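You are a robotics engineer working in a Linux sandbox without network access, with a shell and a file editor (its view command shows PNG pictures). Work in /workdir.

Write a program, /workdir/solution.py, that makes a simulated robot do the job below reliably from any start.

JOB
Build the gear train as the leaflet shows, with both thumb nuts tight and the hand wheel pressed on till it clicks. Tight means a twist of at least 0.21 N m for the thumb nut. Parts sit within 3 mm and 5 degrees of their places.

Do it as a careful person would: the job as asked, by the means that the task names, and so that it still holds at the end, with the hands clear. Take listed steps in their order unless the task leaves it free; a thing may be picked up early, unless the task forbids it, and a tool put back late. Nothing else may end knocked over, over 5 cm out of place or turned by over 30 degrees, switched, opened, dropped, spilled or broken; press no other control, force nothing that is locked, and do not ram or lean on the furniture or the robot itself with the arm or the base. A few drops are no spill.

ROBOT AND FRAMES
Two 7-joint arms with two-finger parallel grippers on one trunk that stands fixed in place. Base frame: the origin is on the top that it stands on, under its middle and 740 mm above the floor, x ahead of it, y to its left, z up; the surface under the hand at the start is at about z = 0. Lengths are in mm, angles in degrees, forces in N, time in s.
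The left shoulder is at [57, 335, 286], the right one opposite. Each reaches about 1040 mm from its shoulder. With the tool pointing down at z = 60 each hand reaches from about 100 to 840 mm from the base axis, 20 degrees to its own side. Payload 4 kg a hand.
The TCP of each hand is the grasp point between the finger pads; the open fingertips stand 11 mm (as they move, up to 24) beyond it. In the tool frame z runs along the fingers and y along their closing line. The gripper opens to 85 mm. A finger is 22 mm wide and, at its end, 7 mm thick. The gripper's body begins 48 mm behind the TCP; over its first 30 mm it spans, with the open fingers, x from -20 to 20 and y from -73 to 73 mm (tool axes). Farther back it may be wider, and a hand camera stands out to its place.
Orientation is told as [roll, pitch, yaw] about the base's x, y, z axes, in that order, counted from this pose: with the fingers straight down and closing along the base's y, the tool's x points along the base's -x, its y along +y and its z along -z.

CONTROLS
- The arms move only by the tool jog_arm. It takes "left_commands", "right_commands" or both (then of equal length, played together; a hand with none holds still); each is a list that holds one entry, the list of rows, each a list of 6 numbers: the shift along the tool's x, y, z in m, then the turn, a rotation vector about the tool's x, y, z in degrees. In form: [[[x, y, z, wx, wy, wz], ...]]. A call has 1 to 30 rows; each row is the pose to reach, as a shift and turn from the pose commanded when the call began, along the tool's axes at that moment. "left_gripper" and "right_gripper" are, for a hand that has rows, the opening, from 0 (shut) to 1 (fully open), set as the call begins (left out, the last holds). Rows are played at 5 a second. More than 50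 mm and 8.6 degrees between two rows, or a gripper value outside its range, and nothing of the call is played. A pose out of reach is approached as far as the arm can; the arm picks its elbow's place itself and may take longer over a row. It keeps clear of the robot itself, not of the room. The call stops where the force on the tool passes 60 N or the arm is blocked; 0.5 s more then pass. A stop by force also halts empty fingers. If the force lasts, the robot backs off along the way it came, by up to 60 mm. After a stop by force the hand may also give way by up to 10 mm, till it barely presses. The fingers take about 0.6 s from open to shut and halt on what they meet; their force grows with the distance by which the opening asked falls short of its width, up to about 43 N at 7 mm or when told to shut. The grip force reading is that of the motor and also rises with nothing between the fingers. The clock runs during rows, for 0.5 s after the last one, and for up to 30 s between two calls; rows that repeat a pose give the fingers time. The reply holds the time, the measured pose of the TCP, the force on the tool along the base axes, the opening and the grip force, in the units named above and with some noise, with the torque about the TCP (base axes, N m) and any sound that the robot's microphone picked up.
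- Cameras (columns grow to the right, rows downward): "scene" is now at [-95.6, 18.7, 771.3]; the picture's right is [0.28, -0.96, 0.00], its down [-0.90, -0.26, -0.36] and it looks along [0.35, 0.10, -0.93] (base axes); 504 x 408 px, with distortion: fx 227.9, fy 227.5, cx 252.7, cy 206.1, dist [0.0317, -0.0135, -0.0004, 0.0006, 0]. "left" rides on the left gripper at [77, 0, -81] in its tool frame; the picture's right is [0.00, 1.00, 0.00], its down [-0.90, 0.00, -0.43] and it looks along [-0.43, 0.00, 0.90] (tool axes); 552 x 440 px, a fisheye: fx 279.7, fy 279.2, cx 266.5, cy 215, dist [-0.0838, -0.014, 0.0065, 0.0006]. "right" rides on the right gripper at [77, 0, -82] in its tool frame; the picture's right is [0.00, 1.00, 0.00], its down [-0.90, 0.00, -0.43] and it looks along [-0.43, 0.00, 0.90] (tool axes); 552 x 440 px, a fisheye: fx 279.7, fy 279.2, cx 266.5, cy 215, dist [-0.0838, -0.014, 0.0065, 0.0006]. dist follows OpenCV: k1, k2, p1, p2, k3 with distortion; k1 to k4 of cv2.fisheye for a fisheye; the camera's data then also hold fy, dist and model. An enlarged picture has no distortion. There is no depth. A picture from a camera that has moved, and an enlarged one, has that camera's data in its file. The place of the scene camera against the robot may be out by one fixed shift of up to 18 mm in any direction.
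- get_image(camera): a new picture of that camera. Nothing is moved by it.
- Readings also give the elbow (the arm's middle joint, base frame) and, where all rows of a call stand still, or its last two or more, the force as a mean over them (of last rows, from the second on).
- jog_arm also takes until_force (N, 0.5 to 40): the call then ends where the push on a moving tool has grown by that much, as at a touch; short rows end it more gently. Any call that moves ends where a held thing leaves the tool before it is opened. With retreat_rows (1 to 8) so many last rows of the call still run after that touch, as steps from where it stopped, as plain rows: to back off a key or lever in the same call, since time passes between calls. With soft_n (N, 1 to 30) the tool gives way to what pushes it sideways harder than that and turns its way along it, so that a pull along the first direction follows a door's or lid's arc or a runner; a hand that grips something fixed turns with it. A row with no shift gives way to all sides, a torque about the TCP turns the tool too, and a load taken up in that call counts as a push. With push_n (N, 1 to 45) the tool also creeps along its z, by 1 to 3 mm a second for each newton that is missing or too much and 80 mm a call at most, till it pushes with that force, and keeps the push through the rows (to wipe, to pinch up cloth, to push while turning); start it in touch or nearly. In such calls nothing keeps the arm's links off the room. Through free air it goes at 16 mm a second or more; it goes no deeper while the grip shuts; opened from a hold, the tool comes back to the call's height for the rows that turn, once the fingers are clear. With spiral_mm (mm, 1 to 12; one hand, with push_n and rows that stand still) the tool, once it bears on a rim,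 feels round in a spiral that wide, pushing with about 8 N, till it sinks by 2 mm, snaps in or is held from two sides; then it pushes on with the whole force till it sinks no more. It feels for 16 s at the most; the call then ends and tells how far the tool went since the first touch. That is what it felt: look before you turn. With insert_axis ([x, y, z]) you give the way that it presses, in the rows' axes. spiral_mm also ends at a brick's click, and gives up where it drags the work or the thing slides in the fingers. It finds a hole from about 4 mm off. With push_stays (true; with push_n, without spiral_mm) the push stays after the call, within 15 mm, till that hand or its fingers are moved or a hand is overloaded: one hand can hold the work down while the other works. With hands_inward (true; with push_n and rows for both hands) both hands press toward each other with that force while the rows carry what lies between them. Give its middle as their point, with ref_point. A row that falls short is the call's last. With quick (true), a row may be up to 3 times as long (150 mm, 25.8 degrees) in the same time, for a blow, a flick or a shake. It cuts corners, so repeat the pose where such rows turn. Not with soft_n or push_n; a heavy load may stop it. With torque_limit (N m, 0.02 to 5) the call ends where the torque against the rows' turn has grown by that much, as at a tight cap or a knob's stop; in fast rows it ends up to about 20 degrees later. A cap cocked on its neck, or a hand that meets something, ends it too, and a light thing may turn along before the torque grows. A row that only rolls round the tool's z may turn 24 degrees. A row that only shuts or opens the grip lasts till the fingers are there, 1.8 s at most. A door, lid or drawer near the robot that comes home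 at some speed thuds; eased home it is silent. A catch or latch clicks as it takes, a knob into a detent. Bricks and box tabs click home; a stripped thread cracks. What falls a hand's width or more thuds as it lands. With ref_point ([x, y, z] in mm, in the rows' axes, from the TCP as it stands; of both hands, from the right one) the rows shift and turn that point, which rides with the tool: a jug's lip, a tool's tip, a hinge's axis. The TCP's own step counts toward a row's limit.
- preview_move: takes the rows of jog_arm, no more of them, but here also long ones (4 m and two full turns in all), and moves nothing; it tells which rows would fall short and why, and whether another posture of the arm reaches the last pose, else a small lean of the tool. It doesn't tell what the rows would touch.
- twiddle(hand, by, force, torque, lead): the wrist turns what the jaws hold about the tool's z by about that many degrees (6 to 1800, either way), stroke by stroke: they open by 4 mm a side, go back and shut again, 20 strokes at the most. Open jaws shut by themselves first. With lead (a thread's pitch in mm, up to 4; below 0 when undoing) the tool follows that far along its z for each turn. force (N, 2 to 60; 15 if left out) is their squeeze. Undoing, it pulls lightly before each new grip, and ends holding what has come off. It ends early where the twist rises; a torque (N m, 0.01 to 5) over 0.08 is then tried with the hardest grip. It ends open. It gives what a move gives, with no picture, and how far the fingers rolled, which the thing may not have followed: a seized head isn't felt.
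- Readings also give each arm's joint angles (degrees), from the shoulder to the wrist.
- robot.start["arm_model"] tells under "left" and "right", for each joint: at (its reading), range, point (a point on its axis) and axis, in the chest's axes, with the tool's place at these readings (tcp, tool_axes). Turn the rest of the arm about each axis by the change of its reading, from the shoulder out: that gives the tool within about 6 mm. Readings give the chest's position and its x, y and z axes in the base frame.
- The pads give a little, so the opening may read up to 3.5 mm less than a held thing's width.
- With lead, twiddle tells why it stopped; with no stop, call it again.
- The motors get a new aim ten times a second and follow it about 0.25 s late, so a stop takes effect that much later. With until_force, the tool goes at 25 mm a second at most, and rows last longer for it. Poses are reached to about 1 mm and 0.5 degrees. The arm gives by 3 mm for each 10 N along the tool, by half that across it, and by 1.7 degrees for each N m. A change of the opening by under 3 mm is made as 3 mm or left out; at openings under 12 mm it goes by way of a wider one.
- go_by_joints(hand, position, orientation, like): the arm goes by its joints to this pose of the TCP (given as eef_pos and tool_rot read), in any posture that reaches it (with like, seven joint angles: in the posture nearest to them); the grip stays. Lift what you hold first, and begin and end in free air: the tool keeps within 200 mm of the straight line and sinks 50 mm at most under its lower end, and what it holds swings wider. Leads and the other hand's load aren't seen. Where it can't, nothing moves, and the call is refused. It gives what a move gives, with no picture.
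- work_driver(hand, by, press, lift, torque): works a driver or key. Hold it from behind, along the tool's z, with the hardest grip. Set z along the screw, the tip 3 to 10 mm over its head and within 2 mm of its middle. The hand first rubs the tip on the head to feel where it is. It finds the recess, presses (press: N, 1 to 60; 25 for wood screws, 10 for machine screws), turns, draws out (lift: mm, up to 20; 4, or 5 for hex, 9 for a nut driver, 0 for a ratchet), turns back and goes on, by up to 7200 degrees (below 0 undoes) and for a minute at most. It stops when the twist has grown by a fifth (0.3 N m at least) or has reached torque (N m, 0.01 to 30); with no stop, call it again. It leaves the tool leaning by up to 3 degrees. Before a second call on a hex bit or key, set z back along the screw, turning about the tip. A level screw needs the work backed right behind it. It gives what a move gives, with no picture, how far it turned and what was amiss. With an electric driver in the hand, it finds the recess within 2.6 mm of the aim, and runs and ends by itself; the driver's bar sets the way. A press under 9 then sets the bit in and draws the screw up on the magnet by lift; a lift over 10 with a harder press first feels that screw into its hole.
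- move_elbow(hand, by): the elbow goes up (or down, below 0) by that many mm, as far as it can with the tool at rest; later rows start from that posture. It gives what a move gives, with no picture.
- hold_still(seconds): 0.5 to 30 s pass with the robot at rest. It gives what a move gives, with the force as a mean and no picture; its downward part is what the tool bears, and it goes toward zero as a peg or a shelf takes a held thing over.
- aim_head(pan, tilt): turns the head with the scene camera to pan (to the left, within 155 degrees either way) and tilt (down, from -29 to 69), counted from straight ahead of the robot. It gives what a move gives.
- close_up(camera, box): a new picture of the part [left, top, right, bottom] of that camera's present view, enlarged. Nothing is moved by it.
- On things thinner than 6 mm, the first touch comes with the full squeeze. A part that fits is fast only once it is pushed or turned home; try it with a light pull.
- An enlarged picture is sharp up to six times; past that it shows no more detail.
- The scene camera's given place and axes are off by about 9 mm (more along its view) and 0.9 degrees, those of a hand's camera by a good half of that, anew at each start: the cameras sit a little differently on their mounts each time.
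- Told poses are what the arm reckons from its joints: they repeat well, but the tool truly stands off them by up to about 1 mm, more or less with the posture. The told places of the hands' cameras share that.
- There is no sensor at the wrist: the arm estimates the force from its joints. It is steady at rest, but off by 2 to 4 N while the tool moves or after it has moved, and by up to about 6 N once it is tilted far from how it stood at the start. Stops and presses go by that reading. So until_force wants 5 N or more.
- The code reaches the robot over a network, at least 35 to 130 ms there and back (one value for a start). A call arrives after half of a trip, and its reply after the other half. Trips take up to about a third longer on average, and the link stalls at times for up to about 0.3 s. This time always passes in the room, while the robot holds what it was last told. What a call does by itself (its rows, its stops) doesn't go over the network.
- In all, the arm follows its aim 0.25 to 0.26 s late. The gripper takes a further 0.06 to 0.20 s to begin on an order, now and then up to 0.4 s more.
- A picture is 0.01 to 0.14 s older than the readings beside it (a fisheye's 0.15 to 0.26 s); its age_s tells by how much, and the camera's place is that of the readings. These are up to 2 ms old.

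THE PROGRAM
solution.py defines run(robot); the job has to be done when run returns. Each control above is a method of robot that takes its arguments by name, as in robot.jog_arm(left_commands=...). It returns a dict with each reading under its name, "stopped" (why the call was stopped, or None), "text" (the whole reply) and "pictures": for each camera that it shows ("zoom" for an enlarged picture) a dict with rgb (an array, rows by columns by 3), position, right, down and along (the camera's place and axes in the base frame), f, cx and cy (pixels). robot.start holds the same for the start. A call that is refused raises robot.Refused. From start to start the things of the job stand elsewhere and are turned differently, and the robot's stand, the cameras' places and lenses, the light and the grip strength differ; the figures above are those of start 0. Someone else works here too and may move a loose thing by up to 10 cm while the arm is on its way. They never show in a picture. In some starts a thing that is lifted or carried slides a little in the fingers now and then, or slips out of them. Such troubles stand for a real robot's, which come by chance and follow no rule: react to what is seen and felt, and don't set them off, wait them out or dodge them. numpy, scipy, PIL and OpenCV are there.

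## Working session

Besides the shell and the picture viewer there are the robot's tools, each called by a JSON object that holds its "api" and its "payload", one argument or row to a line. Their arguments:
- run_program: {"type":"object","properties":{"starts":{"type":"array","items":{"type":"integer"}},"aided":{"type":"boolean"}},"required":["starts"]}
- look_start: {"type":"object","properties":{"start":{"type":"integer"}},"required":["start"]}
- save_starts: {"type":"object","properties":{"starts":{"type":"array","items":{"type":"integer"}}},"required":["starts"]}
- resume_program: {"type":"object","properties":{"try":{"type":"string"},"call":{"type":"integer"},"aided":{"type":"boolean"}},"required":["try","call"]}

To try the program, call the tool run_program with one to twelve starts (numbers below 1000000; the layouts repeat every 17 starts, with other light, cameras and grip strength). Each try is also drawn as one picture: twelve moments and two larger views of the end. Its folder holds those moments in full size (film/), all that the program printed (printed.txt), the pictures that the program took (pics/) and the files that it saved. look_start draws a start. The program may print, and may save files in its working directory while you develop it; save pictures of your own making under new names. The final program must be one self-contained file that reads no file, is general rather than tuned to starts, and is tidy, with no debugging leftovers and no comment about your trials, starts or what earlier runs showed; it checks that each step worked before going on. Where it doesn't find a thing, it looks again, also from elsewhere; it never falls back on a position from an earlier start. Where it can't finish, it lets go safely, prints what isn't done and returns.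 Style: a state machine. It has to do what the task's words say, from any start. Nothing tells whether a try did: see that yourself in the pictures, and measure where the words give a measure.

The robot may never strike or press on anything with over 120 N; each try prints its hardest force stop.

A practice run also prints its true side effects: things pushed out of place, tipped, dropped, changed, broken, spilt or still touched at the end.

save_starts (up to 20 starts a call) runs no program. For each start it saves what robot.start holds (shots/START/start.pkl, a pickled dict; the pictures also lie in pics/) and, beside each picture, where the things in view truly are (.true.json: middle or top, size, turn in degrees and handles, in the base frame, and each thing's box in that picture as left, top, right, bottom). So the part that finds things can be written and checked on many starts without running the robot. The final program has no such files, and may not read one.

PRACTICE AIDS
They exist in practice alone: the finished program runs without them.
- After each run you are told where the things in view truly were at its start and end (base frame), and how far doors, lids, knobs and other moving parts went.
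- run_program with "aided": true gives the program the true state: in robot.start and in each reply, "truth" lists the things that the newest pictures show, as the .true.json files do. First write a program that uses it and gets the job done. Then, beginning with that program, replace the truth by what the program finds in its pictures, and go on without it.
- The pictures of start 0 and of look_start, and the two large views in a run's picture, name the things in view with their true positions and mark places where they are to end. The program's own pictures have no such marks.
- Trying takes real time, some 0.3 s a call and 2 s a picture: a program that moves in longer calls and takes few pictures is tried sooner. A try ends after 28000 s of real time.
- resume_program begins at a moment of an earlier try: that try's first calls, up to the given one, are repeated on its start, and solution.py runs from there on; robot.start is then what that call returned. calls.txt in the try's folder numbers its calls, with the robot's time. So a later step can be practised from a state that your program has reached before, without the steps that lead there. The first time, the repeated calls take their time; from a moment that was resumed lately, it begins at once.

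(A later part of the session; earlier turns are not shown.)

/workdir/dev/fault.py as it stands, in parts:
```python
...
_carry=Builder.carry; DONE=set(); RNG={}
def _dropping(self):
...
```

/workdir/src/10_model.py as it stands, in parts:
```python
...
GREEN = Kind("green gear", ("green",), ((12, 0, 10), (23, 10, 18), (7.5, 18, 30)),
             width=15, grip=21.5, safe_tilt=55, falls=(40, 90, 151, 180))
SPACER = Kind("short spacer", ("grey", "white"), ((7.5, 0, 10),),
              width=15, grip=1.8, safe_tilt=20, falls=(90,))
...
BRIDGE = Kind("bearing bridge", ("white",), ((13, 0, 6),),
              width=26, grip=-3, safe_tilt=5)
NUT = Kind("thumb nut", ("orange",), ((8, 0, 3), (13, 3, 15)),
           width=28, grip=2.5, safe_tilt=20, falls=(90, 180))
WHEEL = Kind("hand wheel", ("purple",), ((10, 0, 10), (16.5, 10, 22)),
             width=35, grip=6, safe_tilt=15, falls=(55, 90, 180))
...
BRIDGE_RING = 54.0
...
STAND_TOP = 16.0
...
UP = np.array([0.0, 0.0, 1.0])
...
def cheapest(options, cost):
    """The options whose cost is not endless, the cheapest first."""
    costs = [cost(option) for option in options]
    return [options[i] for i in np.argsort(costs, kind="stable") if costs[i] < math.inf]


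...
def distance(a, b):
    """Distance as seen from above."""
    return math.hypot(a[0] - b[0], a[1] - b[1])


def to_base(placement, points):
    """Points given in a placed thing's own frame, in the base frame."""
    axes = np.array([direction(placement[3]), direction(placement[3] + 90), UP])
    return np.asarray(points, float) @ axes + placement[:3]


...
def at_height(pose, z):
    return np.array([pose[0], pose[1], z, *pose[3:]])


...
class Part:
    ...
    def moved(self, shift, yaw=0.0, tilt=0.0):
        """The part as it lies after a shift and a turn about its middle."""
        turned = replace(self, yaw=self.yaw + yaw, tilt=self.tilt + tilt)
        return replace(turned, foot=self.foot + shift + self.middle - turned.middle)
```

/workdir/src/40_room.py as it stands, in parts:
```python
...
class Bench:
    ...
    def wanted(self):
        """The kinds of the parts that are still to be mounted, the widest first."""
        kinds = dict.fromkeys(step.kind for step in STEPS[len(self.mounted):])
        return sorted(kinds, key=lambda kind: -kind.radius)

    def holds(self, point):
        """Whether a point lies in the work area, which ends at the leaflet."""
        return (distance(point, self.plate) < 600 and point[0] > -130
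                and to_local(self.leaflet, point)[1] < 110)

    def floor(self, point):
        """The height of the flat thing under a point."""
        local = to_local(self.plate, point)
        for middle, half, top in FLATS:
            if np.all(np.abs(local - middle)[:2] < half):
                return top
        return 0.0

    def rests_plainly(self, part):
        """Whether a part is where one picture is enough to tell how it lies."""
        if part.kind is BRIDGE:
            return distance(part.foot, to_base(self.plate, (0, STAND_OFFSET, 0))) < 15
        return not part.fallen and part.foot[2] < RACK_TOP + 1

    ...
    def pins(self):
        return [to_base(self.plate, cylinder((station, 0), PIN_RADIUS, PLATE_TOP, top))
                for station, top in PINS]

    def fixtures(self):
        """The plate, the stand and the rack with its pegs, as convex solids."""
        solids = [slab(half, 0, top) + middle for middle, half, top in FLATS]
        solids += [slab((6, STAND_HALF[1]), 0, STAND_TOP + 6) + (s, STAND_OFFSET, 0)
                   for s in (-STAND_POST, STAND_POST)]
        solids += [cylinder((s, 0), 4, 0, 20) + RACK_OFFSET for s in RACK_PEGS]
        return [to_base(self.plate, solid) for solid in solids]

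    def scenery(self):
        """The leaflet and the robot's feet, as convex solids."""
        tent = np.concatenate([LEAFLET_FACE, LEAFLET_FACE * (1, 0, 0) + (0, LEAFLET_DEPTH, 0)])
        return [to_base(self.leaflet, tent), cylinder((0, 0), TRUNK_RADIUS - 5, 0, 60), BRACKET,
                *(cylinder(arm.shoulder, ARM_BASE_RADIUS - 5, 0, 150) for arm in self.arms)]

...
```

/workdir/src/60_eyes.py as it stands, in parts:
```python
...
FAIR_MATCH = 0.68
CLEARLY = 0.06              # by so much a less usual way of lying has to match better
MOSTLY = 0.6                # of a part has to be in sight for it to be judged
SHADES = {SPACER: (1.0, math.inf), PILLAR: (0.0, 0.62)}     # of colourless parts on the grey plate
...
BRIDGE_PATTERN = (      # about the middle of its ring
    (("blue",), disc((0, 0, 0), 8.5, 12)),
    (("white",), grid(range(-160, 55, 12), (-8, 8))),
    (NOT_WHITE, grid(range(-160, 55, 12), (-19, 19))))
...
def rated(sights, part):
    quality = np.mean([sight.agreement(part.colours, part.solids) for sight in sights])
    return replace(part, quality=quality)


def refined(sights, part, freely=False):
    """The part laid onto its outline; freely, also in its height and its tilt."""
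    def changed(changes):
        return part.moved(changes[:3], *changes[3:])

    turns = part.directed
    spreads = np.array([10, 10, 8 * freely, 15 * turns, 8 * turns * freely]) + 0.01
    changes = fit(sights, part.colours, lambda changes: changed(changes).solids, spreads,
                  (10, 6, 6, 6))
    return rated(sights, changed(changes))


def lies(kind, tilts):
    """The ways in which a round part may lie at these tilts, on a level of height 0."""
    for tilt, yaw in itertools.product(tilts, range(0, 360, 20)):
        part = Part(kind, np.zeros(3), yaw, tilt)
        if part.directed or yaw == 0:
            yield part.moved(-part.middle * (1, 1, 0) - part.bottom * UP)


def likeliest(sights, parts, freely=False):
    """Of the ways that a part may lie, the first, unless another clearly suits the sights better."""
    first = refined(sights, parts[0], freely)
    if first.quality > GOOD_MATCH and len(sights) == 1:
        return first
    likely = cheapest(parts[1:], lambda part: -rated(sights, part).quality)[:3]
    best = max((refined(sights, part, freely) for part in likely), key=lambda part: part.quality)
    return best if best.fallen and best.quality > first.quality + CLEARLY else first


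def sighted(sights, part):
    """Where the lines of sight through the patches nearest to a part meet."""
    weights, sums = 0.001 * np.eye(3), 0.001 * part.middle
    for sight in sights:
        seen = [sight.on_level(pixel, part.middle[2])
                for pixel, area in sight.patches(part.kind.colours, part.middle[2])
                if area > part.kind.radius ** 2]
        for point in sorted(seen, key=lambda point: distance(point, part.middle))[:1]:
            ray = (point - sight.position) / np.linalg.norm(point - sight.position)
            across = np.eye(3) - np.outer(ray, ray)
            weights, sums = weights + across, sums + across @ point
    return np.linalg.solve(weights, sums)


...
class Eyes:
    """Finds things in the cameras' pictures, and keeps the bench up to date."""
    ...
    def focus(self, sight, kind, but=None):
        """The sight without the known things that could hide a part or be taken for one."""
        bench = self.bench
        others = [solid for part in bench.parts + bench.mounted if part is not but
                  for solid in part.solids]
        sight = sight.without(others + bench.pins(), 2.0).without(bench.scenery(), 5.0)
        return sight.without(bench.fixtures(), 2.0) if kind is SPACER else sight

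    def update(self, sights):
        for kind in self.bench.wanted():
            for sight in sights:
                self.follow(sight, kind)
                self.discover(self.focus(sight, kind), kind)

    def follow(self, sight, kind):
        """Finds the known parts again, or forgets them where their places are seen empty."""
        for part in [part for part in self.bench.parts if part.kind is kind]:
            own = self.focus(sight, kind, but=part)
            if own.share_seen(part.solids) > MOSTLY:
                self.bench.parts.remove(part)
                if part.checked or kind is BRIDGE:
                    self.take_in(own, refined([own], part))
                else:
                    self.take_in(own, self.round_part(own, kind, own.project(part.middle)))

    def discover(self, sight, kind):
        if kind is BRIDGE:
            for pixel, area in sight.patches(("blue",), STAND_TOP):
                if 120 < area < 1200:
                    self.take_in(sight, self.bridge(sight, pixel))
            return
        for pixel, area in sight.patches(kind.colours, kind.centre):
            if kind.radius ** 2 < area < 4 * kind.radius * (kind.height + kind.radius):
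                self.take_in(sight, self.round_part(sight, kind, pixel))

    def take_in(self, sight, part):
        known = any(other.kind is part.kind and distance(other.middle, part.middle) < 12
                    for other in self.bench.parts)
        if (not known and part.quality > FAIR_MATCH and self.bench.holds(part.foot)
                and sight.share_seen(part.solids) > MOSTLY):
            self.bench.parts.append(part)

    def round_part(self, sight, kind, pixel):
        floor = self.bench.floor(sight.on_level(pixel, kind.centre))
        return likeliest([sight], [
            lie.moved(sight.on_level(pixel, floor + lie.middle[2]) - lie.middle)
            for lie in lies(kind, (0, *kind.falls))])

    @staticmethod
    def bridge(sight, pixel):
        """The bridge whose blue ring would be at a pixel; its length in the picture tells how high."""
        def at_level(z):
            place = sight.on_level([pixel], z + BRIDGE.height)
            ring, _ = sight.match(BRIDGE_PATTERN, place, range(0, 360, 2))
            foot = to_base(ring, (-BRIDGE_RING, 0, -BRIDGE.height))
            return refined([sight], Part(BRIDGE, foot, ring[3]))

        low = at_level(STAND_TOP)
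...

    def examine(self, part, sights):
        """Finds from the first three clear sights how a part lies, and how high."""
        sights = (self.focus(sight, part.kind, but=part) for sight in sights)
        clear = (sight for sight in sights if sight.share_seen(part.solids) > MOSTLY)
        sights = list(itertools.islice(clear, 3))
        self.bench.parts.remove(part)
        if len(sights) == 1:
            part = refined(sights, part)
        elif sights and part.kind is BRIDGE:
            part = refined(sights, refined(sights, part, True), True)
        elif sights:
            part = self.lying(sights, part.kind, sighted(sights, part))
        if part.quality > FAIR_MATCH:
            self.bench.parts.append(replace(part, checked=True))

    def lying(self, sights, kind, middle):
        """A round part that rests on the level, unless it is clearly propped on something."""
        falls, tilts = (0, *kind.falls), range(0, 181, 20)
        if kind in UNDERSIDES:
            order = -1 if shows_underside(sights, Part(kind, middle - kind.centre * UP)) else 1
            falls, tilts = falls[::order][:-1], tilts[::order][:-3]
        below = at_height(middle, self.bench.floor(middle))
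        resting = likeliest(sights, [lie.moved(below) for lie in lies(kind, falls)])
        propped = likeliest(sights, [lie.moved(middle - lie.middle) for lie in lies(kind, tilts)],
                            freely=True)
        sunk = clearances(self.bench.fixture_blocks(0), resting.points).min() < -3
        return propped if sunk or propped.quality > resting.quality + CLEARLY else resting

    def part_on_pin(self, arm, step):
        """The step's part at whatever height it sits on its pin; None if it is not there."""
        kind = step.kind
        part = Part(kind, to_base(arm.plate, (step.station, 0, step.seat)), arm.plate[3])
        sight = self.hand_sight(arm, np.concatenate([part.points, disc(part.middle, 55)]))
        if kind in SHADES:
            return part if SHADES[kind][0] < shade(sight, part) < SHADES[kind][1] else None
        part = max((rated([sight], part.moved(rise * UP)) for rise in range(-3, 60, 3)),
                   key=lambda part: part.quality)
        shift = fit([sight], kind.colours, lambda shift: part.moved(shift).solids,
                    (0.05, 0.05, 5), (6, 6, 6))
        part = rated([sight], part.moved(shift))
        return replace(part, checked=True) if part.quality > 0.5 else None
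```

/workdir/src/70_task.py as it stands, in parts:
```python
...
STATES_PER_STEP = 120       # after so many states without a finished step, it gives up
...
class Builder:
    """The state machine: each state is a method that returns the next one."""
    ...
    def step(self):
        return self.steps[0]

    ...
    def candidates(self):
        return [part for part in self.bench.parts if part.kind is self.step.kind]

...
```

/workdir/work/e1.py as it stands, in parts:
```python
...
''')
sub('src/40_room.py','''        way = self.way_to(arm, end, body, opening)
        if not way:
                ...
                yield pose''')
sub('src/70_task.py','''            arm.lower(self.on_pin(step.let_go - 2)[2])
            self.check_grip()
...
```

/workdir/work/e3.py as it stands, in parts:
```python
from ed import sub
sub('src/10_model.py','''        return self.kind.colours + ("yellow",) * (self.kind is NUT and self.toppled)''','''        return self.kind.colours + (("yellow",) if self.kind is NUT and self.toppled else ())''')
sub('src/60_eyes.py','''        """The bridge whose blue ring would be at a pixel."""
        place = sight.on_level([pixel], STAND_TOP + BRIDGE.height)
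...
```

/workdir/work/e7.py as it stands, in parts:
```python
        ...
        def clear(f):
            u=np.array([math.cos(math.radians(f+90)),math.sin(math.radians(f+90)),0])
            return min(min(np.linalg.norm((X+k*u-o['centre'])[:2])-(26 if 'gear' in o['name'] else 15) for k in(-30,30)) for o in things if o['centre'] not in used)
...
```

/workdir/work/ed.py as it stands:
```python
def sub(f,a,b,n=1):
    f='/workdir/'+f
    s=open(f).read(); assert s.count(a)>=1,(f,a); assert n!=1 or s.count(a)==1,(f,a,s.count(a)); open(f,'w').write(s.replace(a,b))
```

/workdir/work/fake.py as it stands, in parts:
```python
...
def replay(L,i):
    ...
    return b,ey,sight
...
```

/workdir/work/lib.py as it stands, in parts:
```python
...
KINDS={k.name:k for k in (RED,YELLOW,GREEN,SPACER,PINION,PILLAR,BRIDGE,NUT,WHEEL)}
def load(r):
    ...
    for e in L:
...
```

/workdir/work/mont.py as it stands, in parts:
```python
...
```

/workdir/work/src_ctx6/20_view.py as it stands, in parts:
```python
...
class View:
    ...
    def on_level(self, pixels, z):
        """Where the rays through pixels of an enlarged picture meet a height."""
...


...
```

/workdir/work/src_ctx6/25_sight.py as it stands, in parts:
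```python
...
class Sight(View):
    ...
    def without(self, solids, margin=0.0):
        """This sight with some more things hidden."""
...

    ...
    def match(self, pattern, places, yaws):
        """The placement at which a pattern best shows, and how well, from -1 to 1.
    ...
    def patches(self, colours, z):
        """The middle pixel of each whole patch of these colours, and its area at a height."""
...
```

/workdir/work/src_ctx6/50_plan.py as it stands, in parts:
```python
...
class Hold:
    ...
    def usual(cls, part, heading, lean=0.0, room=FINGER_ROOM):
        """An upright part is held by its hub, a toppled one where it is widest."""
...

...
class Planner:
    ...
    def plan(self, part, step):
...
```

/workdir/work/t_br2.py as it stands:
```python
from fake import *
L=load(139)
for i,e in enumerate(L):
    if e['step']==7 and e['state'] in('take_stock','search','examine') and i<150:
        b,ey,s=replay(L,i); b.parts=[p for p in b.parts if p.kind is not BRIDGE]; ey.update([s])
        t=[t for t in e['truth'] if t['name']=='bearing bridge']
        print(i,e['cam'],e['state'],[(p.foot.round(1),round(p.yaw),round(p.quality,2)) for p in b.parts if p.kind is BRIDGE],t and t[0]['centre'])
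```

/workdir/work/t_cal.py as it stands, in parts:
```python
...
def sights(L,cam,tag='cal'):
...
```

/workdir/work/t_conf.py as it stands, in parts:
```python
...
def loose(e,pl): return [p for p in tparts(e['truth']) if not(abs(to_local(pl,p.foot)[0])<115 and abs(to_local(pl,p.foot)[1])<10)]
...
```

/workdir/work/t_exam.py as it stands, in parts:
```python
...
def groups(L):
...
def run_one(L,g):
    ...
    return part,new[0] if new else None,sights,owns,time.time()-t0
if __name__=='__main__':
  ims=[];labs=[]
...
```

```bash
cd /workdir/work; cat > e4.py <<'EOF'
from ed import sub
import re
s=open('/workdir/src/60_eyes.py').read()
a=s.index('    @staticmethod\n    def bridge('); b=s.index('    def examine(')
s=s[:a]+'''    def bridges(self, sights):
        """The bridge, at its likeliest height, for each blue patch that might be its ring."""
        for pixel, area in sights[0].patches(("blue",), STAND_TOP):
            if 120 < area < 1200:
                part = bridge_at(sights, pixel, STAND_TOP)
                if part.quality > 0.3 and not self.bench.rests_plainly(part):
                    part = best_of(bridge_at(sights, pixel, z) for z in range(0, 80, 15))
                yield part

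'''+s[b:]
open('/workdir/src/60_eyes.py','w').write(s)
sub('src/60_eyes.py','''            for pixel, area in sight.patches(("blue",), STAND_TOP):
                if 120 < area < 1200:
                    self.take_in(sight, self.bridge(sight, pixel))
            return''','''            for part in self.bridges([sight]):
                self.take_in(sight, part)
            return''')
sub('src/60_eyes.py','''if part.quality > 0.3 and not self.bench.rests_plainly(part):''','''if len(sights) > 1 or part.quality > 0.3 and not self.bench.rests_plainly(part):''')
sub('src/60_eyes.py','''            part = refined(sights, refined(sights, part, True), True)''','''            part = best_of([rated(sights, part), *self.bridges(sights)])
            part = refined(sights, part, freely=True)''')
sub('src/60_eyes.py','''def refined(sights, part, freely=False):''','''def best_of(parts):
    return max(parts, key=lambda part: part.quality)


def refined(sights, part, freely=False):''')
sub('src/60_eyes.py','''best = max((refined(sights, part, freely) for part in likely), key=lambda part: part.quality)''','''best = best_of(refined(sights, part, freely) for part in likely)''')
sub('src/60_eyes.py','''        part = max((rated([sight], part.moved(rise * UP)) for rise in range(-3, 60, 3)),
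                   key=lambda part: part.quality)''','''        part = best_of(rated([sight], part.moved(rise * UP)) for rise in range(-3, 60, 3))''')
sub('src/60_eyes.py','''def sighted(sights, part):''','''def bridge_at(sights, pixel, z):
    """The bridge at a height, with its blue ring at a pixel of the first sight."""
    place = sights[0].on_level([pixel], z + BRIDGE.height)
    ring, _ = sights[0].match(BRIDGE_PATTERN, place, range(0, 360, 2))
    foot = to_base(ring, (-BRIDGE_RING, 0, -BRIDGE.height))
    return rated(sights, refined(sights[:1], Part(BRIDGE, foot, ring[3])))


def sighted(sights, part):''')
sub('src/60_eyes.py','''        others = [solid for part in bench.parts + bench.mounted if part is not but
                  for solid in part.solids]
        sight = sight.without(others + bench.pins(), 2.0).without(bench.scenery(), 5.0)
        return sight.without(bench.fixtures(), 2.0) if kind is SPACER else sight
''','''        solids = [solid for part in bench.parts if part is not but for solid in part.solids]
        if kind is not BRIDGE:
            solids += [solid for part in bench.mounted for solid in part.solids] + bench.pins()
        if kind is SPACER:
            solids += bench.fixtures()
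        return sight.without(solids, 2.0).without(bench.scenery(), 5.0)
''')
EOF
python3 e4.py; python3 t_br2.py | cut -c1-120;  python3 t_exam.py 024_start139 024_start147 022_start124 2>&1 | grep "bridge\|Err"
```

```text
120 scene take_stock [] [225.0, 196.0, 78.0]
121 scene take_stock [(array([245.6, 203.2,  30. ]), 270, np.float64(1.0))] [225.0, 196.0, 78.0]
122 scene take_stock [] [225.0, 196.0, 78.0]
123 scene take_stock [] [225.0, 196.0, 78.0]
124 scene take_stock [(array([245.8, 203.1,  30. ]), 270, np.float64(1.0))] [225.0, 196.0, 78.0]
125 scene take_stock [(array([245.7, 214.2,  30. ]), 270, np.float64(1.0))] [225.0, 196.0, 78.0]
126 scene search [] [225.0, 196.0, 78.0]
127 scene search [(array([245.6, 203.2,  30. ]), 270, np.float64(1.0))] [225.0, 196.0, 78.0]
128 scene search [] [225.0, 196.0, 78.0]
129 scene search [] [225.0, 196.0, 78.0]
130 scene search [(array([245.8, 203.1,  30. ]), 270, np.float64(1.0))] [225.0, 196.0, 78.0]
131 scene search [(array([245.7, 214.2,  30. ]), 270, np.float64(1.0))] [225.0, 196.0, 78.0]
132 right search [(array([223. , 195.8,  75. ]), 269, np.float64(0.97))] [225.0, 196.0, 78.0]
133 right examine [(array([224.5, 194.8,  75. ]), 270, np.float64(0.99))] [225.0, 196.0, 78.0]
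134 right examine [(array([224.9, 195.6,  75. ]), 270, np.float64(1.0))] [225.0, 196.0, 78.0]
135 right examine [(array([226.5, 105.8,  75. ]), 90, np.float64(0.77)), (array([235.1, 184.3,  60. ]), 270, np.float64(
136 right search [(array([223.9, 195.6,  75. ]), 269, np.float64(0.99)), (array([218.2, 106.7,  60. ]), 89, np.float64(0
137 left search [] [225.0, 196.0, 78.0]
138 left search [] [225.0, 196.0, 78.0]
139 left search [(array([191.8, 176.2,  45. ]), 268, np.float64(0.91)), (array([191.2, 156.1,  45. ]), 268, np.float64(0
140 left search [(array([212.8, 192. ,  60. ]), 269, np.float64(0.93)), (array([212.5, 175.3,  60. ]), 269, np.float64(0
141 right examine [(array([221.8, 218.8,   0. ]), 275, np.float64(0.7))] [225.0, 196.0, 78.0]
142 right examine [(array([225.2,  89.5,  75. ]), 90, np.float64(0.84))] [225.0, 196.0, 78.0]
143 right examine [(array([226.6, 194.5,  75. ]), 271, np.float64(0.98))] [225.0, 196.0, 78.0]
144 right search [(array([199.2, 107.9,  45. ]), 89, np.float64(0.73)), (array([201.3, 187.8,  45. ]), 269, np.float64(1
145 right examine [(array([224.1, 195.5,  75. ]), 270, np.float64(1.0))] [225.0, 196.0, 78.0]
146 right examine [(array([224.8, 196.2,  75. ]), 270, np.float64(0.97))] [225.0, 196.0, 78.0]
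147 right examine [(array([255.8, 191.5,  30. ]), 270, np.float64(0.81)), (array([226. , 191.7,  75. ]), 270, np.float64
148 right search [(array([217.3, 191.8,  60. ]), 269, np.float64(1.0))] [225.0, 196.0, 78.0]
149 right search [(array([233.2, 101.6,  60. ]), 90, np.float64(0.74)), (array([232.7, 190.1,  60. ]), 270, np.float64(1
024_start139 133 3 bearing bridge tilt -1/2 q 0.99 err [-0.4  0.5  2.1] 0.2s 
024_start147 95 3 bearing bridge tilt 0/0 q 0.99 err [0.  0.2 1.7] 0.2s 
022_start124 118 2 bearing bridge tilt -1/0 q 0.99 err [-0.9  1.   1.7] 0.4s 
```

```bash
cd /workdir/work; cat > e5.py <<'EOF'
from ed import sub
sub('src/60_eyes.py','''        if kind is BRIDGE:
            for part in self.bridges([sight]):
                self.take_in(sight, part)
            return
        for pixel, area in sight.patches(kind.colours, kind.centre):
            if kind.radius ** 2 < area < 4 * kind.radius * (kind.height + kind.radius):
                self.take_in(sight, self.round_part(sight, kind, pixel))
''','''        if kind is not BRIDGE:
            for pixel, area in sight.patches(kind.colours, kind.centre):
                if kind.radius ** 2 < area < 4 * kind.radius * (kind.height + kind.radius):
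                    self.take_in(sight, self.round_part(sight, kind, pixel))
        elif not self.bench.loose(BRIDGE):
            for part in cheapest(list(self.bridges([sight])), lambda part: -part.quality)[:1]:
                self.take_in(sight, part)
''')
sub('src/60_eyes.py','''        known = any(other.kind is part.kind and distance(other.middle, part.middle) < 12
                    for other in self.bench.parts)''','''        known = any(distance(other.middle, part.middle) < 12
                    for other in self.bench.loose(part.kind))''')
sub('src/60_eyes.py','''        for part in [part for part in self.bench.parts if part.kind is kind]:''','''        for part in self.bench.loose(kind):''')
sub('src/40_room.py','''    def holds(self, point):''','''    def loose(self, kind):
        return [part for part in self.parts if part.kind is kind]

    def holds(self, point):''')
sub('src/70_task.py','''        return [part for part in self.bench.parts if part.kind is self.step.kind]''','''        return self.bench.loose(self.step.kind)''')
EOF
python3 e5.py; cat > t_all.py <<'EOF'
# replay take_stock groups and approach pictures of logged runs; report misses/false ones
from fake import *
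import itertools as it, glob
from multiprocessing import Pool
def one(r):
    L=load(r); out=[]
    if 'snap' not in L[0]: return []
    for st,g in it.groupby(range(len(L)),key=lambda i:L[i]['state']):
        g=list(g)
        if st=='take_stock':
            b,ey,s=replay(L,g[0]); ey.update([replay(L,i)[2] for i in g[:6]])
            T=[t for t in {(t['name'],tuple(t['centre'])):t for i in g for t in L[i]['truth'] or []}.values() if t['name'] in KINDS and KINDS[t['name']] in b.wanted() and not any(distance(m.foot,t['centre'])<6 for m in b.mounted)]
            for t in T:
                if not any(distance(p.place((0,0,p.kind.height/2)),t['centre'])<14 for p in b.loose(KINDS[t['name']])): out.append(f"{r} {g[0]} MISS {t['name']} {t['centre']} {t['tilt']}")
            for p in b.parts:
                if not any(t['name']==p.kind.name and distance(p.place((0,0,p.kind.height/2)),t['centre'])<14 for e in L for t in e['truth'] or []): out.append(f"{r} {g[0]} FALSE {p.kind.name} {p.foot.round()} {p.tilt:.0f} q{p.quality:.2f}")
    return out
if __name__=='__main__':
    runs=[f.split('/')[-2] for pat in sys.argv[1:] for f in sorted(glob.glob(f'/workdir/runs/{pat}*/log.pkl'))]
    with Pool(4) as p:
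        for o in p.imap(one,runs):
            for l in o: print(l)
EOF
nproc; time python3 t_all.py 022 023 024
```

```text
2
022_start133 130 MISS long pillar [343.0, 462.0, 8.0] 90
022_start133 130 FALSE long pillar [333. 452.   0.] -0 q0.99
023_start138 15 MISS long pillar [89.0, -19.0, 21.0] 0
023_start139 15 MISS yellow gear [243.0, 577.0, 20.0] 0
023_start146 15 MISS thumb nut [87.0, -27.0, 8.0] 0
024_start137 149 MISS thumb nut [361.0, 177.0, 72.0] 90
024_start137 158 MISS thumb nut [358.0, 175.0, 72.0] 90
024_start137 167 MISS thumb nut [356.0, 174.0, 72.0] 90
024_start138 15 MISS long pillar [89.0, -19.0, 21.0] 0
024_start138 23 MISS long pillar [89.0, -19.0, 21.0] 0
024_start138 42 MISS long pillar [89.0, -19.0, 21.0] 0
024_start138 59 MISS long pillar [89.0, -19.0, 21.0] 0
024_start138 73 MISS long pillar [89.0, -19.0, 21.0] 0
024_start138 92 MISS long pillar [89.0, -19.0, 21.0] 0
024_start138 244 FALSE bearing bridge [303.  62.   0.] 0 q0.81
024_start139 15 MISS yellow gear [243.0, 577.0, 20.0] 0
024_start139 120 MISS bearing bridge [225.0, 196.0, 78.0] 2
024_start139 120 FALSE bearing bridge [246. 214.  30.] -0 q1.00
024_start146 15 MISS thumb nut [87.0, -27.0, 8.0] 0
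024_start146 37 MISS thumb nut [87.0, -27.0, 8.0] 0
024_start146 46 MISS thumb nut [87.0, -27.0, 8.0] 0
024_start146 105 MISS thumb nut [87.0, -27.0, 8.0] 0
024_start146 143 FALSE long pillar [407.  90.   9.] 90 q0.84
real	1m9.790s
user	2m13.786s
sys	0m3.525s
```

```bash
cd /workdir/work; cat > t_q.py <<'EOF'
from t_exam import *
import lib,glob
def lying(self,sights,kind,middle):
    below=at_height(middle,self.bench.floor(middle))
    c=[lie.moved(below) for lie in lies(kind,(0,*kind.falls))]
    u=refined(sights,c[0]); r=best_of(refined(sights,p) for p in cheapest(c[1:],lambda p:-rated(sights,p).quality)[:3])
    c=[lie.moved(middle-lie.middle) for lie in lies(kind,range(0,181,20))]
    fu=refined(sights,c[0],True); fr=best_of(refined(sights,p,True) for p in cheapest(c[1:],lambda p:-rated(sights,p).quality)[:3])
    OUT.append(' '.join(f'{p.tilt:4.0f}:{p.quality:.3f}' for p in (u,r,fu,fr))); return u
Eyes.lying=lying
for f in sorted(glob.glob('/workdir/runs/02[24]*/log.pkl')):
    r=f.split('/')[-2]; L=load(r); seen=set()
    for g in groups(L):
        t=L[g[0]]['snap']['part']; T=[x for i in g for x in L[i]['truth'] or [] if x['name']==t[0]]
        if not T or t[0]=='bearing bridge': continue
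        x=min(T,key=lambda x:distance(x['centre'],t[1]))
        if tuple(x['centre']) in seen: continue
        seen.add(tuple(x['centre'])); OUT=[]
        try: run_one(L,g)
        except IndexError: continue
        if OUT: print(t[0][:10].ljust(10),f"{x['tilt']:4d} z{x['foot_top_z'][0]:3.0f}",OUT[0],r[-3:],g[0])
EOF
python3 t_q.py | sort
```

```text
blue pinio    0 z  0    0:0.768   73:0.366    0:0.769  177:0.725 136 51
blue pinio    0 z  0    0:0.815  103:0.408   -0:0.821  180:0.800 139 85
blue pinio    0 z  0    0:0.826   73:0.402   -0:0.824  182:0.811 124 85
blue pinio    0 z  0   -0:0.768  103:0.374   -0:0.753  180:0.723 137 95
blue pinio    0 z  0   -0:0.794  103:0.396   -0:0.795  180:0.762 138 84
blue pinio    0 z  0   -0:0.838   73:0.410   -0:0.839  180:0.808 123 68
blue pinio    0 z  0   -0:0.858  103:0.432   -0:0.863  180:0.840 131 85
blue pinio    0 z  0   -0:0.866  103:0.439   -0:0.865  181:0.844 147 57
blue pinio    0 z  0   -0:0.868  103:0.441   -0:0.871  180:0.846 135 109
blue pinio  103 z -1   -0:0.580  103:0.973    0:0.599  108:0.981 137 74
blue pinio  103 z -2   -0:0.575  103:0.968    0:0.601  106:0.973 137 85
blue pinio  103 z -8   -0:0.615  103:0.949   -0:0.611  107:0.950 128 76
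blue pinio  103 z -8   -0:0.644  103:0.955   -0:0.635  106:0.960 139 75
blue pinio  103 z -9    0:0.604  103:0.953   -0:0.614  107:0.955 128 66
blue pinio  103 z -9   -0:0.581  103:0.951    0:0.616  106:0.954 139 80
blue pinio  103 z-10   -0:0.545  103:0.958   -0:0.571  106:0.968 135 94
blue pinio  103 z-10   -0:0.554  103:0.964    0:0.600  106:0.970 124 76
blue pinio  103 z-11    0:0.556  103:0.953    0:0.579  106:0.968 135 104
blue pinio  103 z-11    0:0.565  103:0.963    0:0.574  108:0.969 137 90
blue pinio  103 z-12    0:0.578  103:0.941    0:0.615  105:0.946 138 79
blue pinio  103 z-12    0:0.642  103:0.965    0:0.640  106:0.972 124 81
blue pinio  103 z-12   -0:0.561  103:0.954   -0:0.625  105:0.965 135 84
blue pinio  103 z-12   -0:0.568  103:0.965    0:0.556  107:0.971 125 79
blue pinio  103 z-12   -0:0.600  103:0.958   -0:0.625  106:0.968 135 89
blue pinio  103 z-13    0:0.546  103:0.950   -0:0.597  106:0.957 136 46
blue pinio  103 z-13    0:0.558  103:0.945    0:0.583  106:0.958 135 99
blue pinio  103 z-13   -0:0.541  103:0.962    0:0.587  107:0.966 147 52
blue pinio  103 z-13   -0:0.621  103:0.943   -0:0.612  109:0.949 123 63
blue pinio  119 z-12   -0:0.575  103:0.870    0:0.612  123:0.964 146 43
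green gear    0 z  0    0:0.917  180:0.917    0:0.917    9:0.917 138 65
green gear    0 z  0   -0:0.914  180:0.916   -0:0.914  180:0.914 135 70
green gear    0 z  0   -0:0.916  180:0.915   -0:0.915  180:0.915 131 71
green gear    0 z  0   -0:0.919  180:0.918   -0:0.919  180:0.919 133 93
green gear    0 z  0   -0:0.919  180:0.923   -0:0.918   -4:0.919 147 38
green gear    0 z  0   -0:0.920  180:0.919   -0:0.919   11:0.918 125 65
green gear   23 z -8    0:0.910  151:0.924    0:0.915   34:0.928 137 60
green gear   29 z -9    0:0.892  151:0.921    0:0.897   43:0.913 137 49
hand wheel    0 z  0    0:0.971   55:0.937    0:0.977  180:0.977 137 224
hand wheel    0 z  0    0:0.973   55:0.937    0:0.976  180:0.976 147 143
hand wheel   90 z -6    0:0.698   90:0.932   -0:0.707   85:0.941 147 138
hand wheel  169 z  0   -0:0.950  180:0.951    0:0.977  160:0.979 147 126
long pilla    0 z  0    0:0.799   90:0.346    0:0.787  180:0.787 146 100
long pilla    0 z  0    0:0.835   90:0.379    0:0.832    5:0.842 125 135
long pilla    0 z  0    0:0.840   90:0.375   -0:0.847  180:0.847 137 117
long pilla    0 z  0    0:0.877   90:0.407    0:0.874  180:0.874 123 81
long pilla    0 z  0    0:0.880   90:0.427   -0:0.886  180:0.886 135 126
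long pilla    0 z  0    0:0.902   90:0.423    0:0.904  180:0.904 147 81
long pilla    0 z  0    0:0.916   90:0.441   -0:0.918  179:0.919 131 99
long pilla    0 z  0    0:0.954   90:0.462    0:0.953    0:0.955 138 122
long pilla    0 z  0   -0:0.948   90:0.442   -0:0.948   -0:0.948 139 112
long pilla    0 z  0   -0:0.952   90:0.464   -0:0.953  179:0.954 133 119
long pilla    0 z  0   -0:0.988   90:0.451   -0:0.988  180:0.988 125 124
long pilla   90 z  7   -0:0.481   90:0.998    0:0.502   90:0.998 123 97
long pilla   90 z -3    0:0.443   90:0.854   -0:0.477   79:0.809 133 136
long pilla   90 z -3    0:0.460   90:0.930    0:0.485   95:0.933 135 123
long pilla   90 z -3    0:0.473   90:0.997   -0:0.504   88:0.998 127 80
long pilla   90 z -3    0:0.483   90:1.000    0:0.508   89:0.999 146 125
long pilla   90 z -3    0:0.516   90:0.950   -0:0.495   93:0.949 137 112
long pilla   90 z -3    0:0.550   90:0.995    0:0.521   90:0.995 139 102
long pilla   90 z -3    0:0.560   90:0.998    0:0.524   89:0.999 123 180
long pilla   90 z -3    0:0.587   90:0.996    0:0.542   86:0.999 123 176
long pilla   90 z -3   -0:0.476   90:0.998    0:0.517   83:0.998 123 86
long pilla   90 z -3   -0:0.480   90:0.947   -0:0.532   79:0.958 135 145
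long pilla   90 z -3   -0:0.489   90:0.887   -0:0.457   91:0.887 133 125
long pilla   90 z -3   -0:0.505   90:0.976   -0:0.464   91:0.980 138 117
long pilla   90 z -3   -0:0.506   90:0.748   -0:0.484   77:0.761 131 105
long pilla   90 z -3   -0:0.507   90:0.996   -0:0.503   91:0.996 138 98
long pilla   90 z -3   -0:0.515   90:0.999   -0:0.504   89:0.999 128 95
long pilla   90 z -3   -0:0.517   90:0.982   -0:0.477   89:0.984 135 140
long pilla   90 z -3   -0:0.519   90:0.999   -0:0.502   87:1.000 146 130
long pilla   90 z -3   -0:0.522   90:0.998   -0:0.503   89:0.998 146 114
long pilla   90 z -3   -0:0.527   90:0.996   -0:0.505   88:0.997 139 107
long pilla   90 z -3   -0:0.559   90:0.995   -0:0.500   90:0.993 127 76
long pilla   90 z -3   -0:0.563   90:0.966   -0:0.493   87:0.968 125 141
long pilla   90 z -3   -0:0.568   90:0.996   -0:0.511   80:0.990 124 101
long pilla  180 z  0    0:0.877   90:0.383    0:0.875  180:0.875 146 135
long pilla  180 z  0    0:0.895   90:0.412   -0:0.899  179:0.903 127 85
long pilla  180 z 10    0:0.017   90:0.012    0:0.020   20:0.022 127 133
red gear      0 z  0    0:0.918  121:0.742   -0:0.918  180:0.918 135 34
red gear      0 z  0    0:0.920  121:0.764    0:0.920  166:0.920 128 29
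red gear      0 z  0    0:0.923  121:0.799    0:0.923  169:0.924 123 29
red gear      0 z  0    0:0.928  121:0.770    0:0.929  180:0.929 138 34
red gear      0 z  0   -0:0.924  121:0.766   -0:0.924  180:0.924 125 29
red gear     14 z -2   -0:0.902  121:0.788   -0:0.922  170:0.923 131 29
red gear    120 z-19    0:0.644  121:0.843   -0:0.654  116:0.847 138 29
red gear    120 z-25    0:0.592  121:0.749    0:0.605  120:0.740 135 29
short spac    0 z  0    0:0.965   90:0.944    0:0.963    7:0.977 135 51
short spac    0 z  0    0:0.988   90:0.930    0:0.997  180:0.997 131 57
short spac    0 z  0    0:0.990   90:0.935    0:0.998  180:0.998 135 56
short spac    0 z  0    0:0.990   90:0.945    0:0.999  180:0.999 125 51
short spac    0 z  0    0:0.993   90:0.931    0:0.999  180:0.999 137 35
short spac    0 z  0    0:0.993   90:0.943    0:0.999  180:0.999 128 57
short spac    0 z  0    0:0.996   90:0.937    0:0.999  180:0.999 127 57
short spac    0 z  0   -0:0.997   90:0.929   -0:0.999  180:0.999 123 46
short spac    0 z  0   -0:0.997   90:0.941   -0:0.999  180:0.999 124 60
short spac   90 z -3    0:0.884   90:0.998   -0:0.888   90:0.999 127 52
short spac   90 z -3    0:0.959   90:0.988    0:0.954   86:0.991 139 46
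short spac   90 z -3   -0:0.890   90:0.999   -0:0.891   89:0.999 139 51
short spac   90 z -3   -0:0.896   90:0.999   -0:0.896   88:0.999 124 56
short spac   90 z -3   -0:0.899   90:0.999   -0:0.893   81:0.987 125 46
short spac  180 z  0    0:0.985   90:0.934    0:0.996  180:0.996 133 48
short spac  180 z  0    0:0.991   90:0.935    0:0.998  180:0.998 139 56
thumb nut     0 z  0    0:0.969  180:0.944    0:0.975  180:0.975 137 143
thumb nut     0 z  0    0:0.975  180:0.952    0:0.978  180:0.978 147 112
thumb nut   180 z  0    0:0.970  180:0.977    0:0.974  168:0.983 137 208
yellow gea    0 z  0    0:0.923   40:0.912    0:0.921  162:0.923 124 37
yellow gea    0 z  0    0:0.925   40:0.900    0:0.924  167:0.924 131 43
yellow gea    0 z  0   -0:0.924   40:0.897    0:0.923  180:0.922 128 43
yellow gea    0 z  0   -0:0.925   40:0.896   -0:0.923  180:0.923 127 38
yellow gea    0 z  0   -0:0.926   40:0.892   -0:0.922  170:0.922 138 48
yellow gea    0 z  0   -0:0.928   40:0.905   -0:0.927  180:0.927 127 24
yellow gea    0 z  0   -0:0.929   40:0.899   -0:0.928  168:0.928 133 34
yellow gea  131 z-19   -0:0.742  131:0.825   -0:0.741  129:0.826 124 32
```

```bash
cd /workdir/work; cat > e6.py <<'EOF'
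from ed import sub
sub('src/60_eyes.py','''CLEARLY = 0.06              # by so much a less usual way of lying has to match better
''','')
sub('src/60_eyes.py','''def refined(sights, part, freely=False):''','''def clearly_better(part, usual):
    return part.quality > usual.quality + np.clip((1 - usual.quality) / 2, 0.015, 0.06)


def refined(sights, part, freely=False):''')
sub('src/60_eyes.py','best.quality > first.quality + CLEARLY else first','clearly_better(best, first) else first')
sub('src/60_eyes.py','propped.quality > resting.quality + CLEARLY else resting','clearly_better(propped, resting) else resting')
sub('src/10_model.py','falls=(40, 90, 151, 180)','falls=(90, 151, 180)')
EOF
python3 e6.py; cd ..; cat > dev/fault2.py <<'EOF'

# ======== practice only: few steps, repeated drops
_S=STEPS
STEPS=tuple(_S[i] for i in (4,8,9,10,0,1,2,3,5,6,7))
COUNT={}
def _dropping2(self):
    n=len(self.steps)
    if self.plan.spot is None and self.step.kind in (NUT,WHEEL) and COUNT.get(n,0)<2:
        COUNT[n]=COUNT.get(n,0)+1; DONE.discard(n); self.patience=STATES_PER_STEP; return _dropping(self)
    return _carry(self)
Builder.carry=_dropping2
DROP={'thumb nut':1,'hand wheel':1}; FAR=5
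_begin=Builder.begin_step
def _b2(self):
    if len(self.steps)<=7: self.steps.clear()
    _begin(self)
Builder.begin_step=_b2
EOF
./mk.sh log "dev/fault.py dev/fault2.py"
```

```text
2067 solution.py
```

{"api": "run_program", "payload": {
  "starts": [150,151,152,153,154],
  "aided": true
}}

```text
start 150: the program ran to its end; ended at 1626 s after 1242 calls; force stops 0; side effects: none; picture: runs/025_start150/film.png
truly, at the start (base frame, mm): red gear middle [148.0, 284.0, 20.0], turned 40.0 degrees; yellow gear middle [565.0, 216.0, 20.0], turned 8.0 degrees; green gear middle [451.0, 285.0, 15.0], turned -26.0 degrees; short spacer middle [467.0, 170.0, 5.0], turned -113.0 degrees; blue pinion middle [77.0, 104.0, 32.0], turned -127.0 degrees; long pillar middle [205.0, 167.0, 21.0], turned -168.0 degrees; long pillar middle [105.0, -154.0, 21.0], turned -116.0 degrees; bearing bridge middle [361.0, 64.0, 19.0], turned -135.0 degrees; thumb nut middle [126.0, 176.0, 8.0], turned -88.0 degrees; thumb nut middle [268.0, 229.0, 8.0], turned 89.0 degrees; hand wheel middle [269.0, -77.0, 11.0], turned 170.0 degrees; leaflet middle [494.0, -91.0, 133.0], turned -134.0 degrees
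truly, at the end (base frame, mm): red gear middle [148.0, 284.0, 20.0], turned 40.0 degrees; yellow gear middle [565.0, 216.0, 20.0], turned 8.0 degrees; green gear middle [451.0, 285.0, 15.0], turned -26.0 degrees; short spacer middle [467.0, 170.0, 5.0], turned -113.0 degrees; blue pinion middle [262.0, 85.0, 44.0], turned -171.0 degrees; long pillar middle [205.0, 167.0, 21.0], turned -168.0 degrees; long pillar middle [105.0, -154.0, 21.0], turned -116.0 degrees; bearing bridge middle [361.0, 64.0, 19.0], turned -135.0 degrees; thumb nut middle [370.0, 193.0, 74.0], turned 111.0 degrees; thumb nut middle [352.0, 189.0, 18.0], turned 138.0 degrees; hand wheel middle [262.0, 85.0, 77.0], turned 49.0 degrees; filament spool middle [283.0, -735.0, 33.0], turned 45.0 degrees
truly, parts that move: cordless heat gun power switch turns from -12 (shut) to 12 (open) degrees: -12 at the start, -12 to -12 on the way, -12 at the end
DROP thumb nut at [-59. -81. 124.]
E E DROP thumb nut at [  73. -147.  123.]
E R E R DROP thumb nut at [ -24. -117.  123.]
E DROP thumb nut at [-81. -68. 125.]
E Rt thumb nut: the fingers met something on the way down
E Rt thumb nut: the fingers closed to 34.3 mm
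E Rt thumb nut: the fingers closed to 34.7 mm
E Rt thumb nut: the fingers closed to 34.3 mm
E Rt thumb nut: the fingers met something on the way down
E Rt thumb nut: the fingers closed to 34.7 mm
E Rt thumb nut: the fingers met something on the way down
FAILED thumb nut
E DROP hand wheel at [134.  87. 127.]
E R E R E DROP hand wheel at [178.  80. 127.]
E R E M E R SLIDE hand wheel carry [ 1.8  1.  -0.5] 3
E calls 896 cpu 60

start 151: the program ran to its end; ended at 1182 s after 819 calls; force stops 0; side effects: none; picture: runs/025_start151/film.png
truly, at the start (base frame, mm): red gear middle [486.0, 225.0, 20.0], turned -88.0 degrees; yellow gear middle [237.0, 183.0, 20.0], turned 30.0 degrees; green gear middle [599.0, 300.0, 15.0], turned -91.0 degrees; short spacer middle [296.0, 254.0, 5.0], turned -107.0 degrees; blue pinion middle [66.0, -150.0, 32.0], turned -94.0 degrees; long pillar middle [270.0, -132.0, 21.0], turned -97.0 degrees; long pillar middle [181.0, 141.0, 21.0], turned -37.0 degrees; bearing bridge middle [361.0, 64.0, 19.0], turned -135.0 degrees; thumb nut middle [250.0, -74.0, 8.0], turned 78.0 degrees; thumb nut middle [113.0, 32.0, 8.0], turned 52.0 degrees; hand wheel middle [372.0, -14.0, 11.0], turned -2.0 degrees; leaflet middle [501.0, -77.0, 133.0], turned -135.0 degrees; cordless heat gun power switch middle [694.0, -314.0, 195.0], turned to -12.0 degrees (shut -12.0, open 12.0)
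truly, at the end (base frame, mm): red gear middle [486.0, 225.0, 20.0], turned -88.0 degrees; yellow gear middle [237.0, 183.0, 20.0], turned 30.0 degrees; green gear middle [599.0, 300.0, 15.0], turned -91.0 degrees; short spacer middle [296.0, 254.0, 5.0], turned -107.0 degrees; blue pinion middle [262.0, 86.0, 44.0], turned -140.0 degrees; long pillar middle [270.0, -132.0, 21.0], turned -97.0 degrees; long pillar middle [181.0, 141.0, 21.0], turned -37.0 degrees; bearing bridge middle [360.0, 64.0, 19.0], turned -135.0 degrees; thumb nut middle [231.0, 54.0, 74.0], turned 122.0 degrees; thumb nut middle [370.0, 193.0, 74.0], turned 78.0 degrees; hand wheel middle [293.0, 86.0, 25.0], turned -162.0 degrees; filament spool middle [283.0, -735.0, 33.0], turned 45.0 degrees
truly, parts that move: cordless heat gun power switch turns from -12 (shut) to 12 (open) degrees: -12 at the start, -12 to -12 on the way, -12 at the end
DROP thumb nut at [106.  91. 125.]
E E DROP thumb nut at [141. -33. 124.]
E R E R thumb nut: the right arm was stopped in row 9 (right hand): the held thing left the tool
E R E M E R R DROP thumb nut at [292.  78. 124.]
E R thumb nut: no clear way for the left arm
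E R SLIDE thumb nut carry [ 0.1 -0.6 -2.2] 56
E DROP thumb nut at [191.  68. 124.]
E R E DROP hand wheel at [ 49. 115. 128.]
E Rt DROP hand wheel at [ -4.  92. 127.]
S E hand wheel: no arm can take the hand wheel
hand wheel: no arm can take the hand wheel
hand wheel: no arm can take the hand wheel
hand wheel: no arm can take the hand wheel
hand wheel: no arm can take the hand wheel
hand wheel: no arm can take the hand wheel
hand wheel: no arm can take the hand wheel
hand wheel: no arm can take the hand wheel
hand wheel: no arm can take the hand wheel
FAILED hand wheel
calls 680 cpu 68

start 152: the program ran to its end; ended at 1014 s after 673 calls; force stops 0; side effects: none; picture: runs/025_start152/film.png
truly, at the start (base frame, mm): red gear middle [636.0, 251.0, 20.0], turned -102.0 degrees; yellow gear middle [438.0, 333.0, 20.0], turned -88.0 degrees; green gear middle [499.0, 444.0, 15.0], turned 156.0 degrees; short spacer middle [290.0, 376.0, 5.0], turned 7.0 degrees; blue pinion middle [84.0, 133.0, 32.0], turned -97.0 degrees; long pillar middle [481.0, 156.0, 21.0], turned -33.0 degrees; long pillar middle [187.0, -160.0, 21.0], turned 135.0 degrees; bearing bridge middle [361.0, 134.0, 19.0], turned -135.0 degrees; thumb nut middle [177.0, 253.0, 8.0], turned 148.0 degrees; thumb nut middle [235.0, -35.0, 8.0], turned 49.0 degrees; hand wheel middle [56.0, -108.0, 11.0], turned 80.0 degrees; leaflet middle [485.0, -27.0, 133.0], turned -136.0 degrees; cordless heat gun power switch middle [694.0, -243.0, 195.0], turned to -12.0 degrees (shut -12.0, open 12.0)
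truly, at the end (base frame, mm): red gear middle [636.0, 251.0, 20.0], turned -102.0 degrees; yellow gear middle [438.0, 333.0, 20.0], turned -88.0 degrees; green gear middle [499.0, 444.0, 15.0], turned 156.0 degrees; short spacer middle [289.0, 394.0, 5.0], turned 9.0 degrees; blue pinion middle [262.0, 156.0, 44.0], turned -146.0 degrees; long pillar middle [481.0, 156.0, 21.0], turned -33.0 degrees; long pillar middle [187.0, -160.0, 21.0], turned 135.0 degrees; bearing bridge middle [361.0, 134.0, 19.0], turned -135.0 degrees; thumb nut middle [231.0, 125.0, 74.0], turned 113.0 degrees; thumb nut middle [370.0, 264.0, 74.0], turned 169.0 degrees; hand wheel middle [262.0, 156.0, 77.0], turned 160.0 degrees; filament spool middle [283.0, -665.0, 33.0], turned 45.0 degrees
truly, parts that move: cordless heat gun power switch turns from -12 (shut) to 12 (open) degrees: -12 at the start, -12 to -12 on the way, -12 at the end
DROP thumb nut at [-11. -77. 124.]
E DROP thumb nut at [-22. -67. 124.]
E E S DROP thumb nut at [-66. -39. 124.]
E E DROP thumb nut at [ 18. -59. 124.]
E DROP hand wheel at [357.  46. 127.]
E R E DROP hand wheel at [219. 101. 127.]
E R E R E calls 555 cpu 39

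start 153: the simulator could not run this start; take another

start 154: the program ran to its end; ended at 1410 s after 1002 calls; force stops 0; side effects: none; picture: runs/025_start154/film.png
truly, at the start (base frame, mm): red gear middle [496.0, 290.0, 20.0], turned -148.0 degrees; yellow gear middle [187.0, 225.0, 20.0], turned 69.0 degrees; green gear middle [424.0, 358.0, 15.0], turned 123.0 degrees; short spacer middle [582.0, 302.0, 5.0], turned 52.0 degrees; blue pinion middle [376.0, -7.0, 32.0], turned -30.0 degrees; long pillar middle [167.0, -178.0, 21.0], turned 56.0 degrees; long pillar middle [135.0, 141.0, 21.0], turned -15.0 degrees; bearing bridge middle [361.0, 64.0, 19.0], turned -135.0 degrees; thumb nut middle [217.0, -140.0, 8.0], turned 106.0 degrees; thumb nut middle [42.0, 65.0, 8.0], turned -146.0 degrees; hand wheel middle [262.0, -93.0, 11.0], turned -70.0 degrees; leaflet middle [504.0, -63.0, 133.0], turned -135.0 degrees; cordless heat gun power switch middle [694.0, -314.0, 195.0], turned to -12.0 degrees (shut -12.0, open 12.0)
truly, at the end (base frame, mm): red gear middle [496.0, 290.0, 20.0], turned -148.0 degrees; yellow gear middle [182.0, 222.0, 20.0], turned 70.0 degrees; green gear middle [424.0, 358.0, 15.0], turned 123.0 degrees; short spacer middle [582.0, 302.0, 5.0], turned 52.0 degrees; blue pinion middle [430.0, 20.0, 13.0], turned -69.0 degrees; long pillar middle [167.0, -178.0, 21.0], turned 56.0 degrees; long pillar middle [135.0, 141.0, 21.0], turned -15.0 degrees; bearing bridge middle [361.0, 64.0, 19.0], turned -135.0 degrees; thumb nut middle [370.0, 193.0, 74.0], turned -101.0 degrees; thumb nut middle [231.0, 54.0, 74.0], turned 74.0 degrees; hand wheel middle [244.0, 63.0, 27.0], turned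 134.0 degrees; filament spool middle [283.0, -735.0, 33.0], turned 45.0 degrees
truly, parts that move: cordless heat gun power switch turns from -12 (shut) to 12 (open) degrees: -12 at the start, -12 to -12 on the way, -12 at the end
blue pinion: the right arm was stopped in row 6 (right hand): the held thing left the tool
E blue pinion: no arm can take the blue pinion
blue pinion: no arm can take the blue pinion
blue pinion: no arm can take the blue pinion
blue pinion: no arm can take the blue pinion
blue pinion: no arm can take the blue pinion
blue pinion: no arm can take the blue pinion
blue pinion: no arm can take the blue pinion
blue pinion: no arm can take the blue pinion
blue pinion: no arm can take the blue pinion
FAILED blue pinion
E E DROP thumb nut at [ 150. -210.  124.]
E E DROP thumb nut at [ -93. -126.  124.]
E E R DROP thumb nut at [-66. -92. 124.]
E DROP thumb nut at [  -6. -109.  124.]
E DROP hand wheel at [159. 100. 127.]
E DROP hand wheel at [209. 116. 127.]
E R R E hand wheel: it is not on its pin
S E R S E R S E R S E R S E R hand wheel: it is nowhere to be seen
S FAILED hand wheel
calls 815 cpu 80
```

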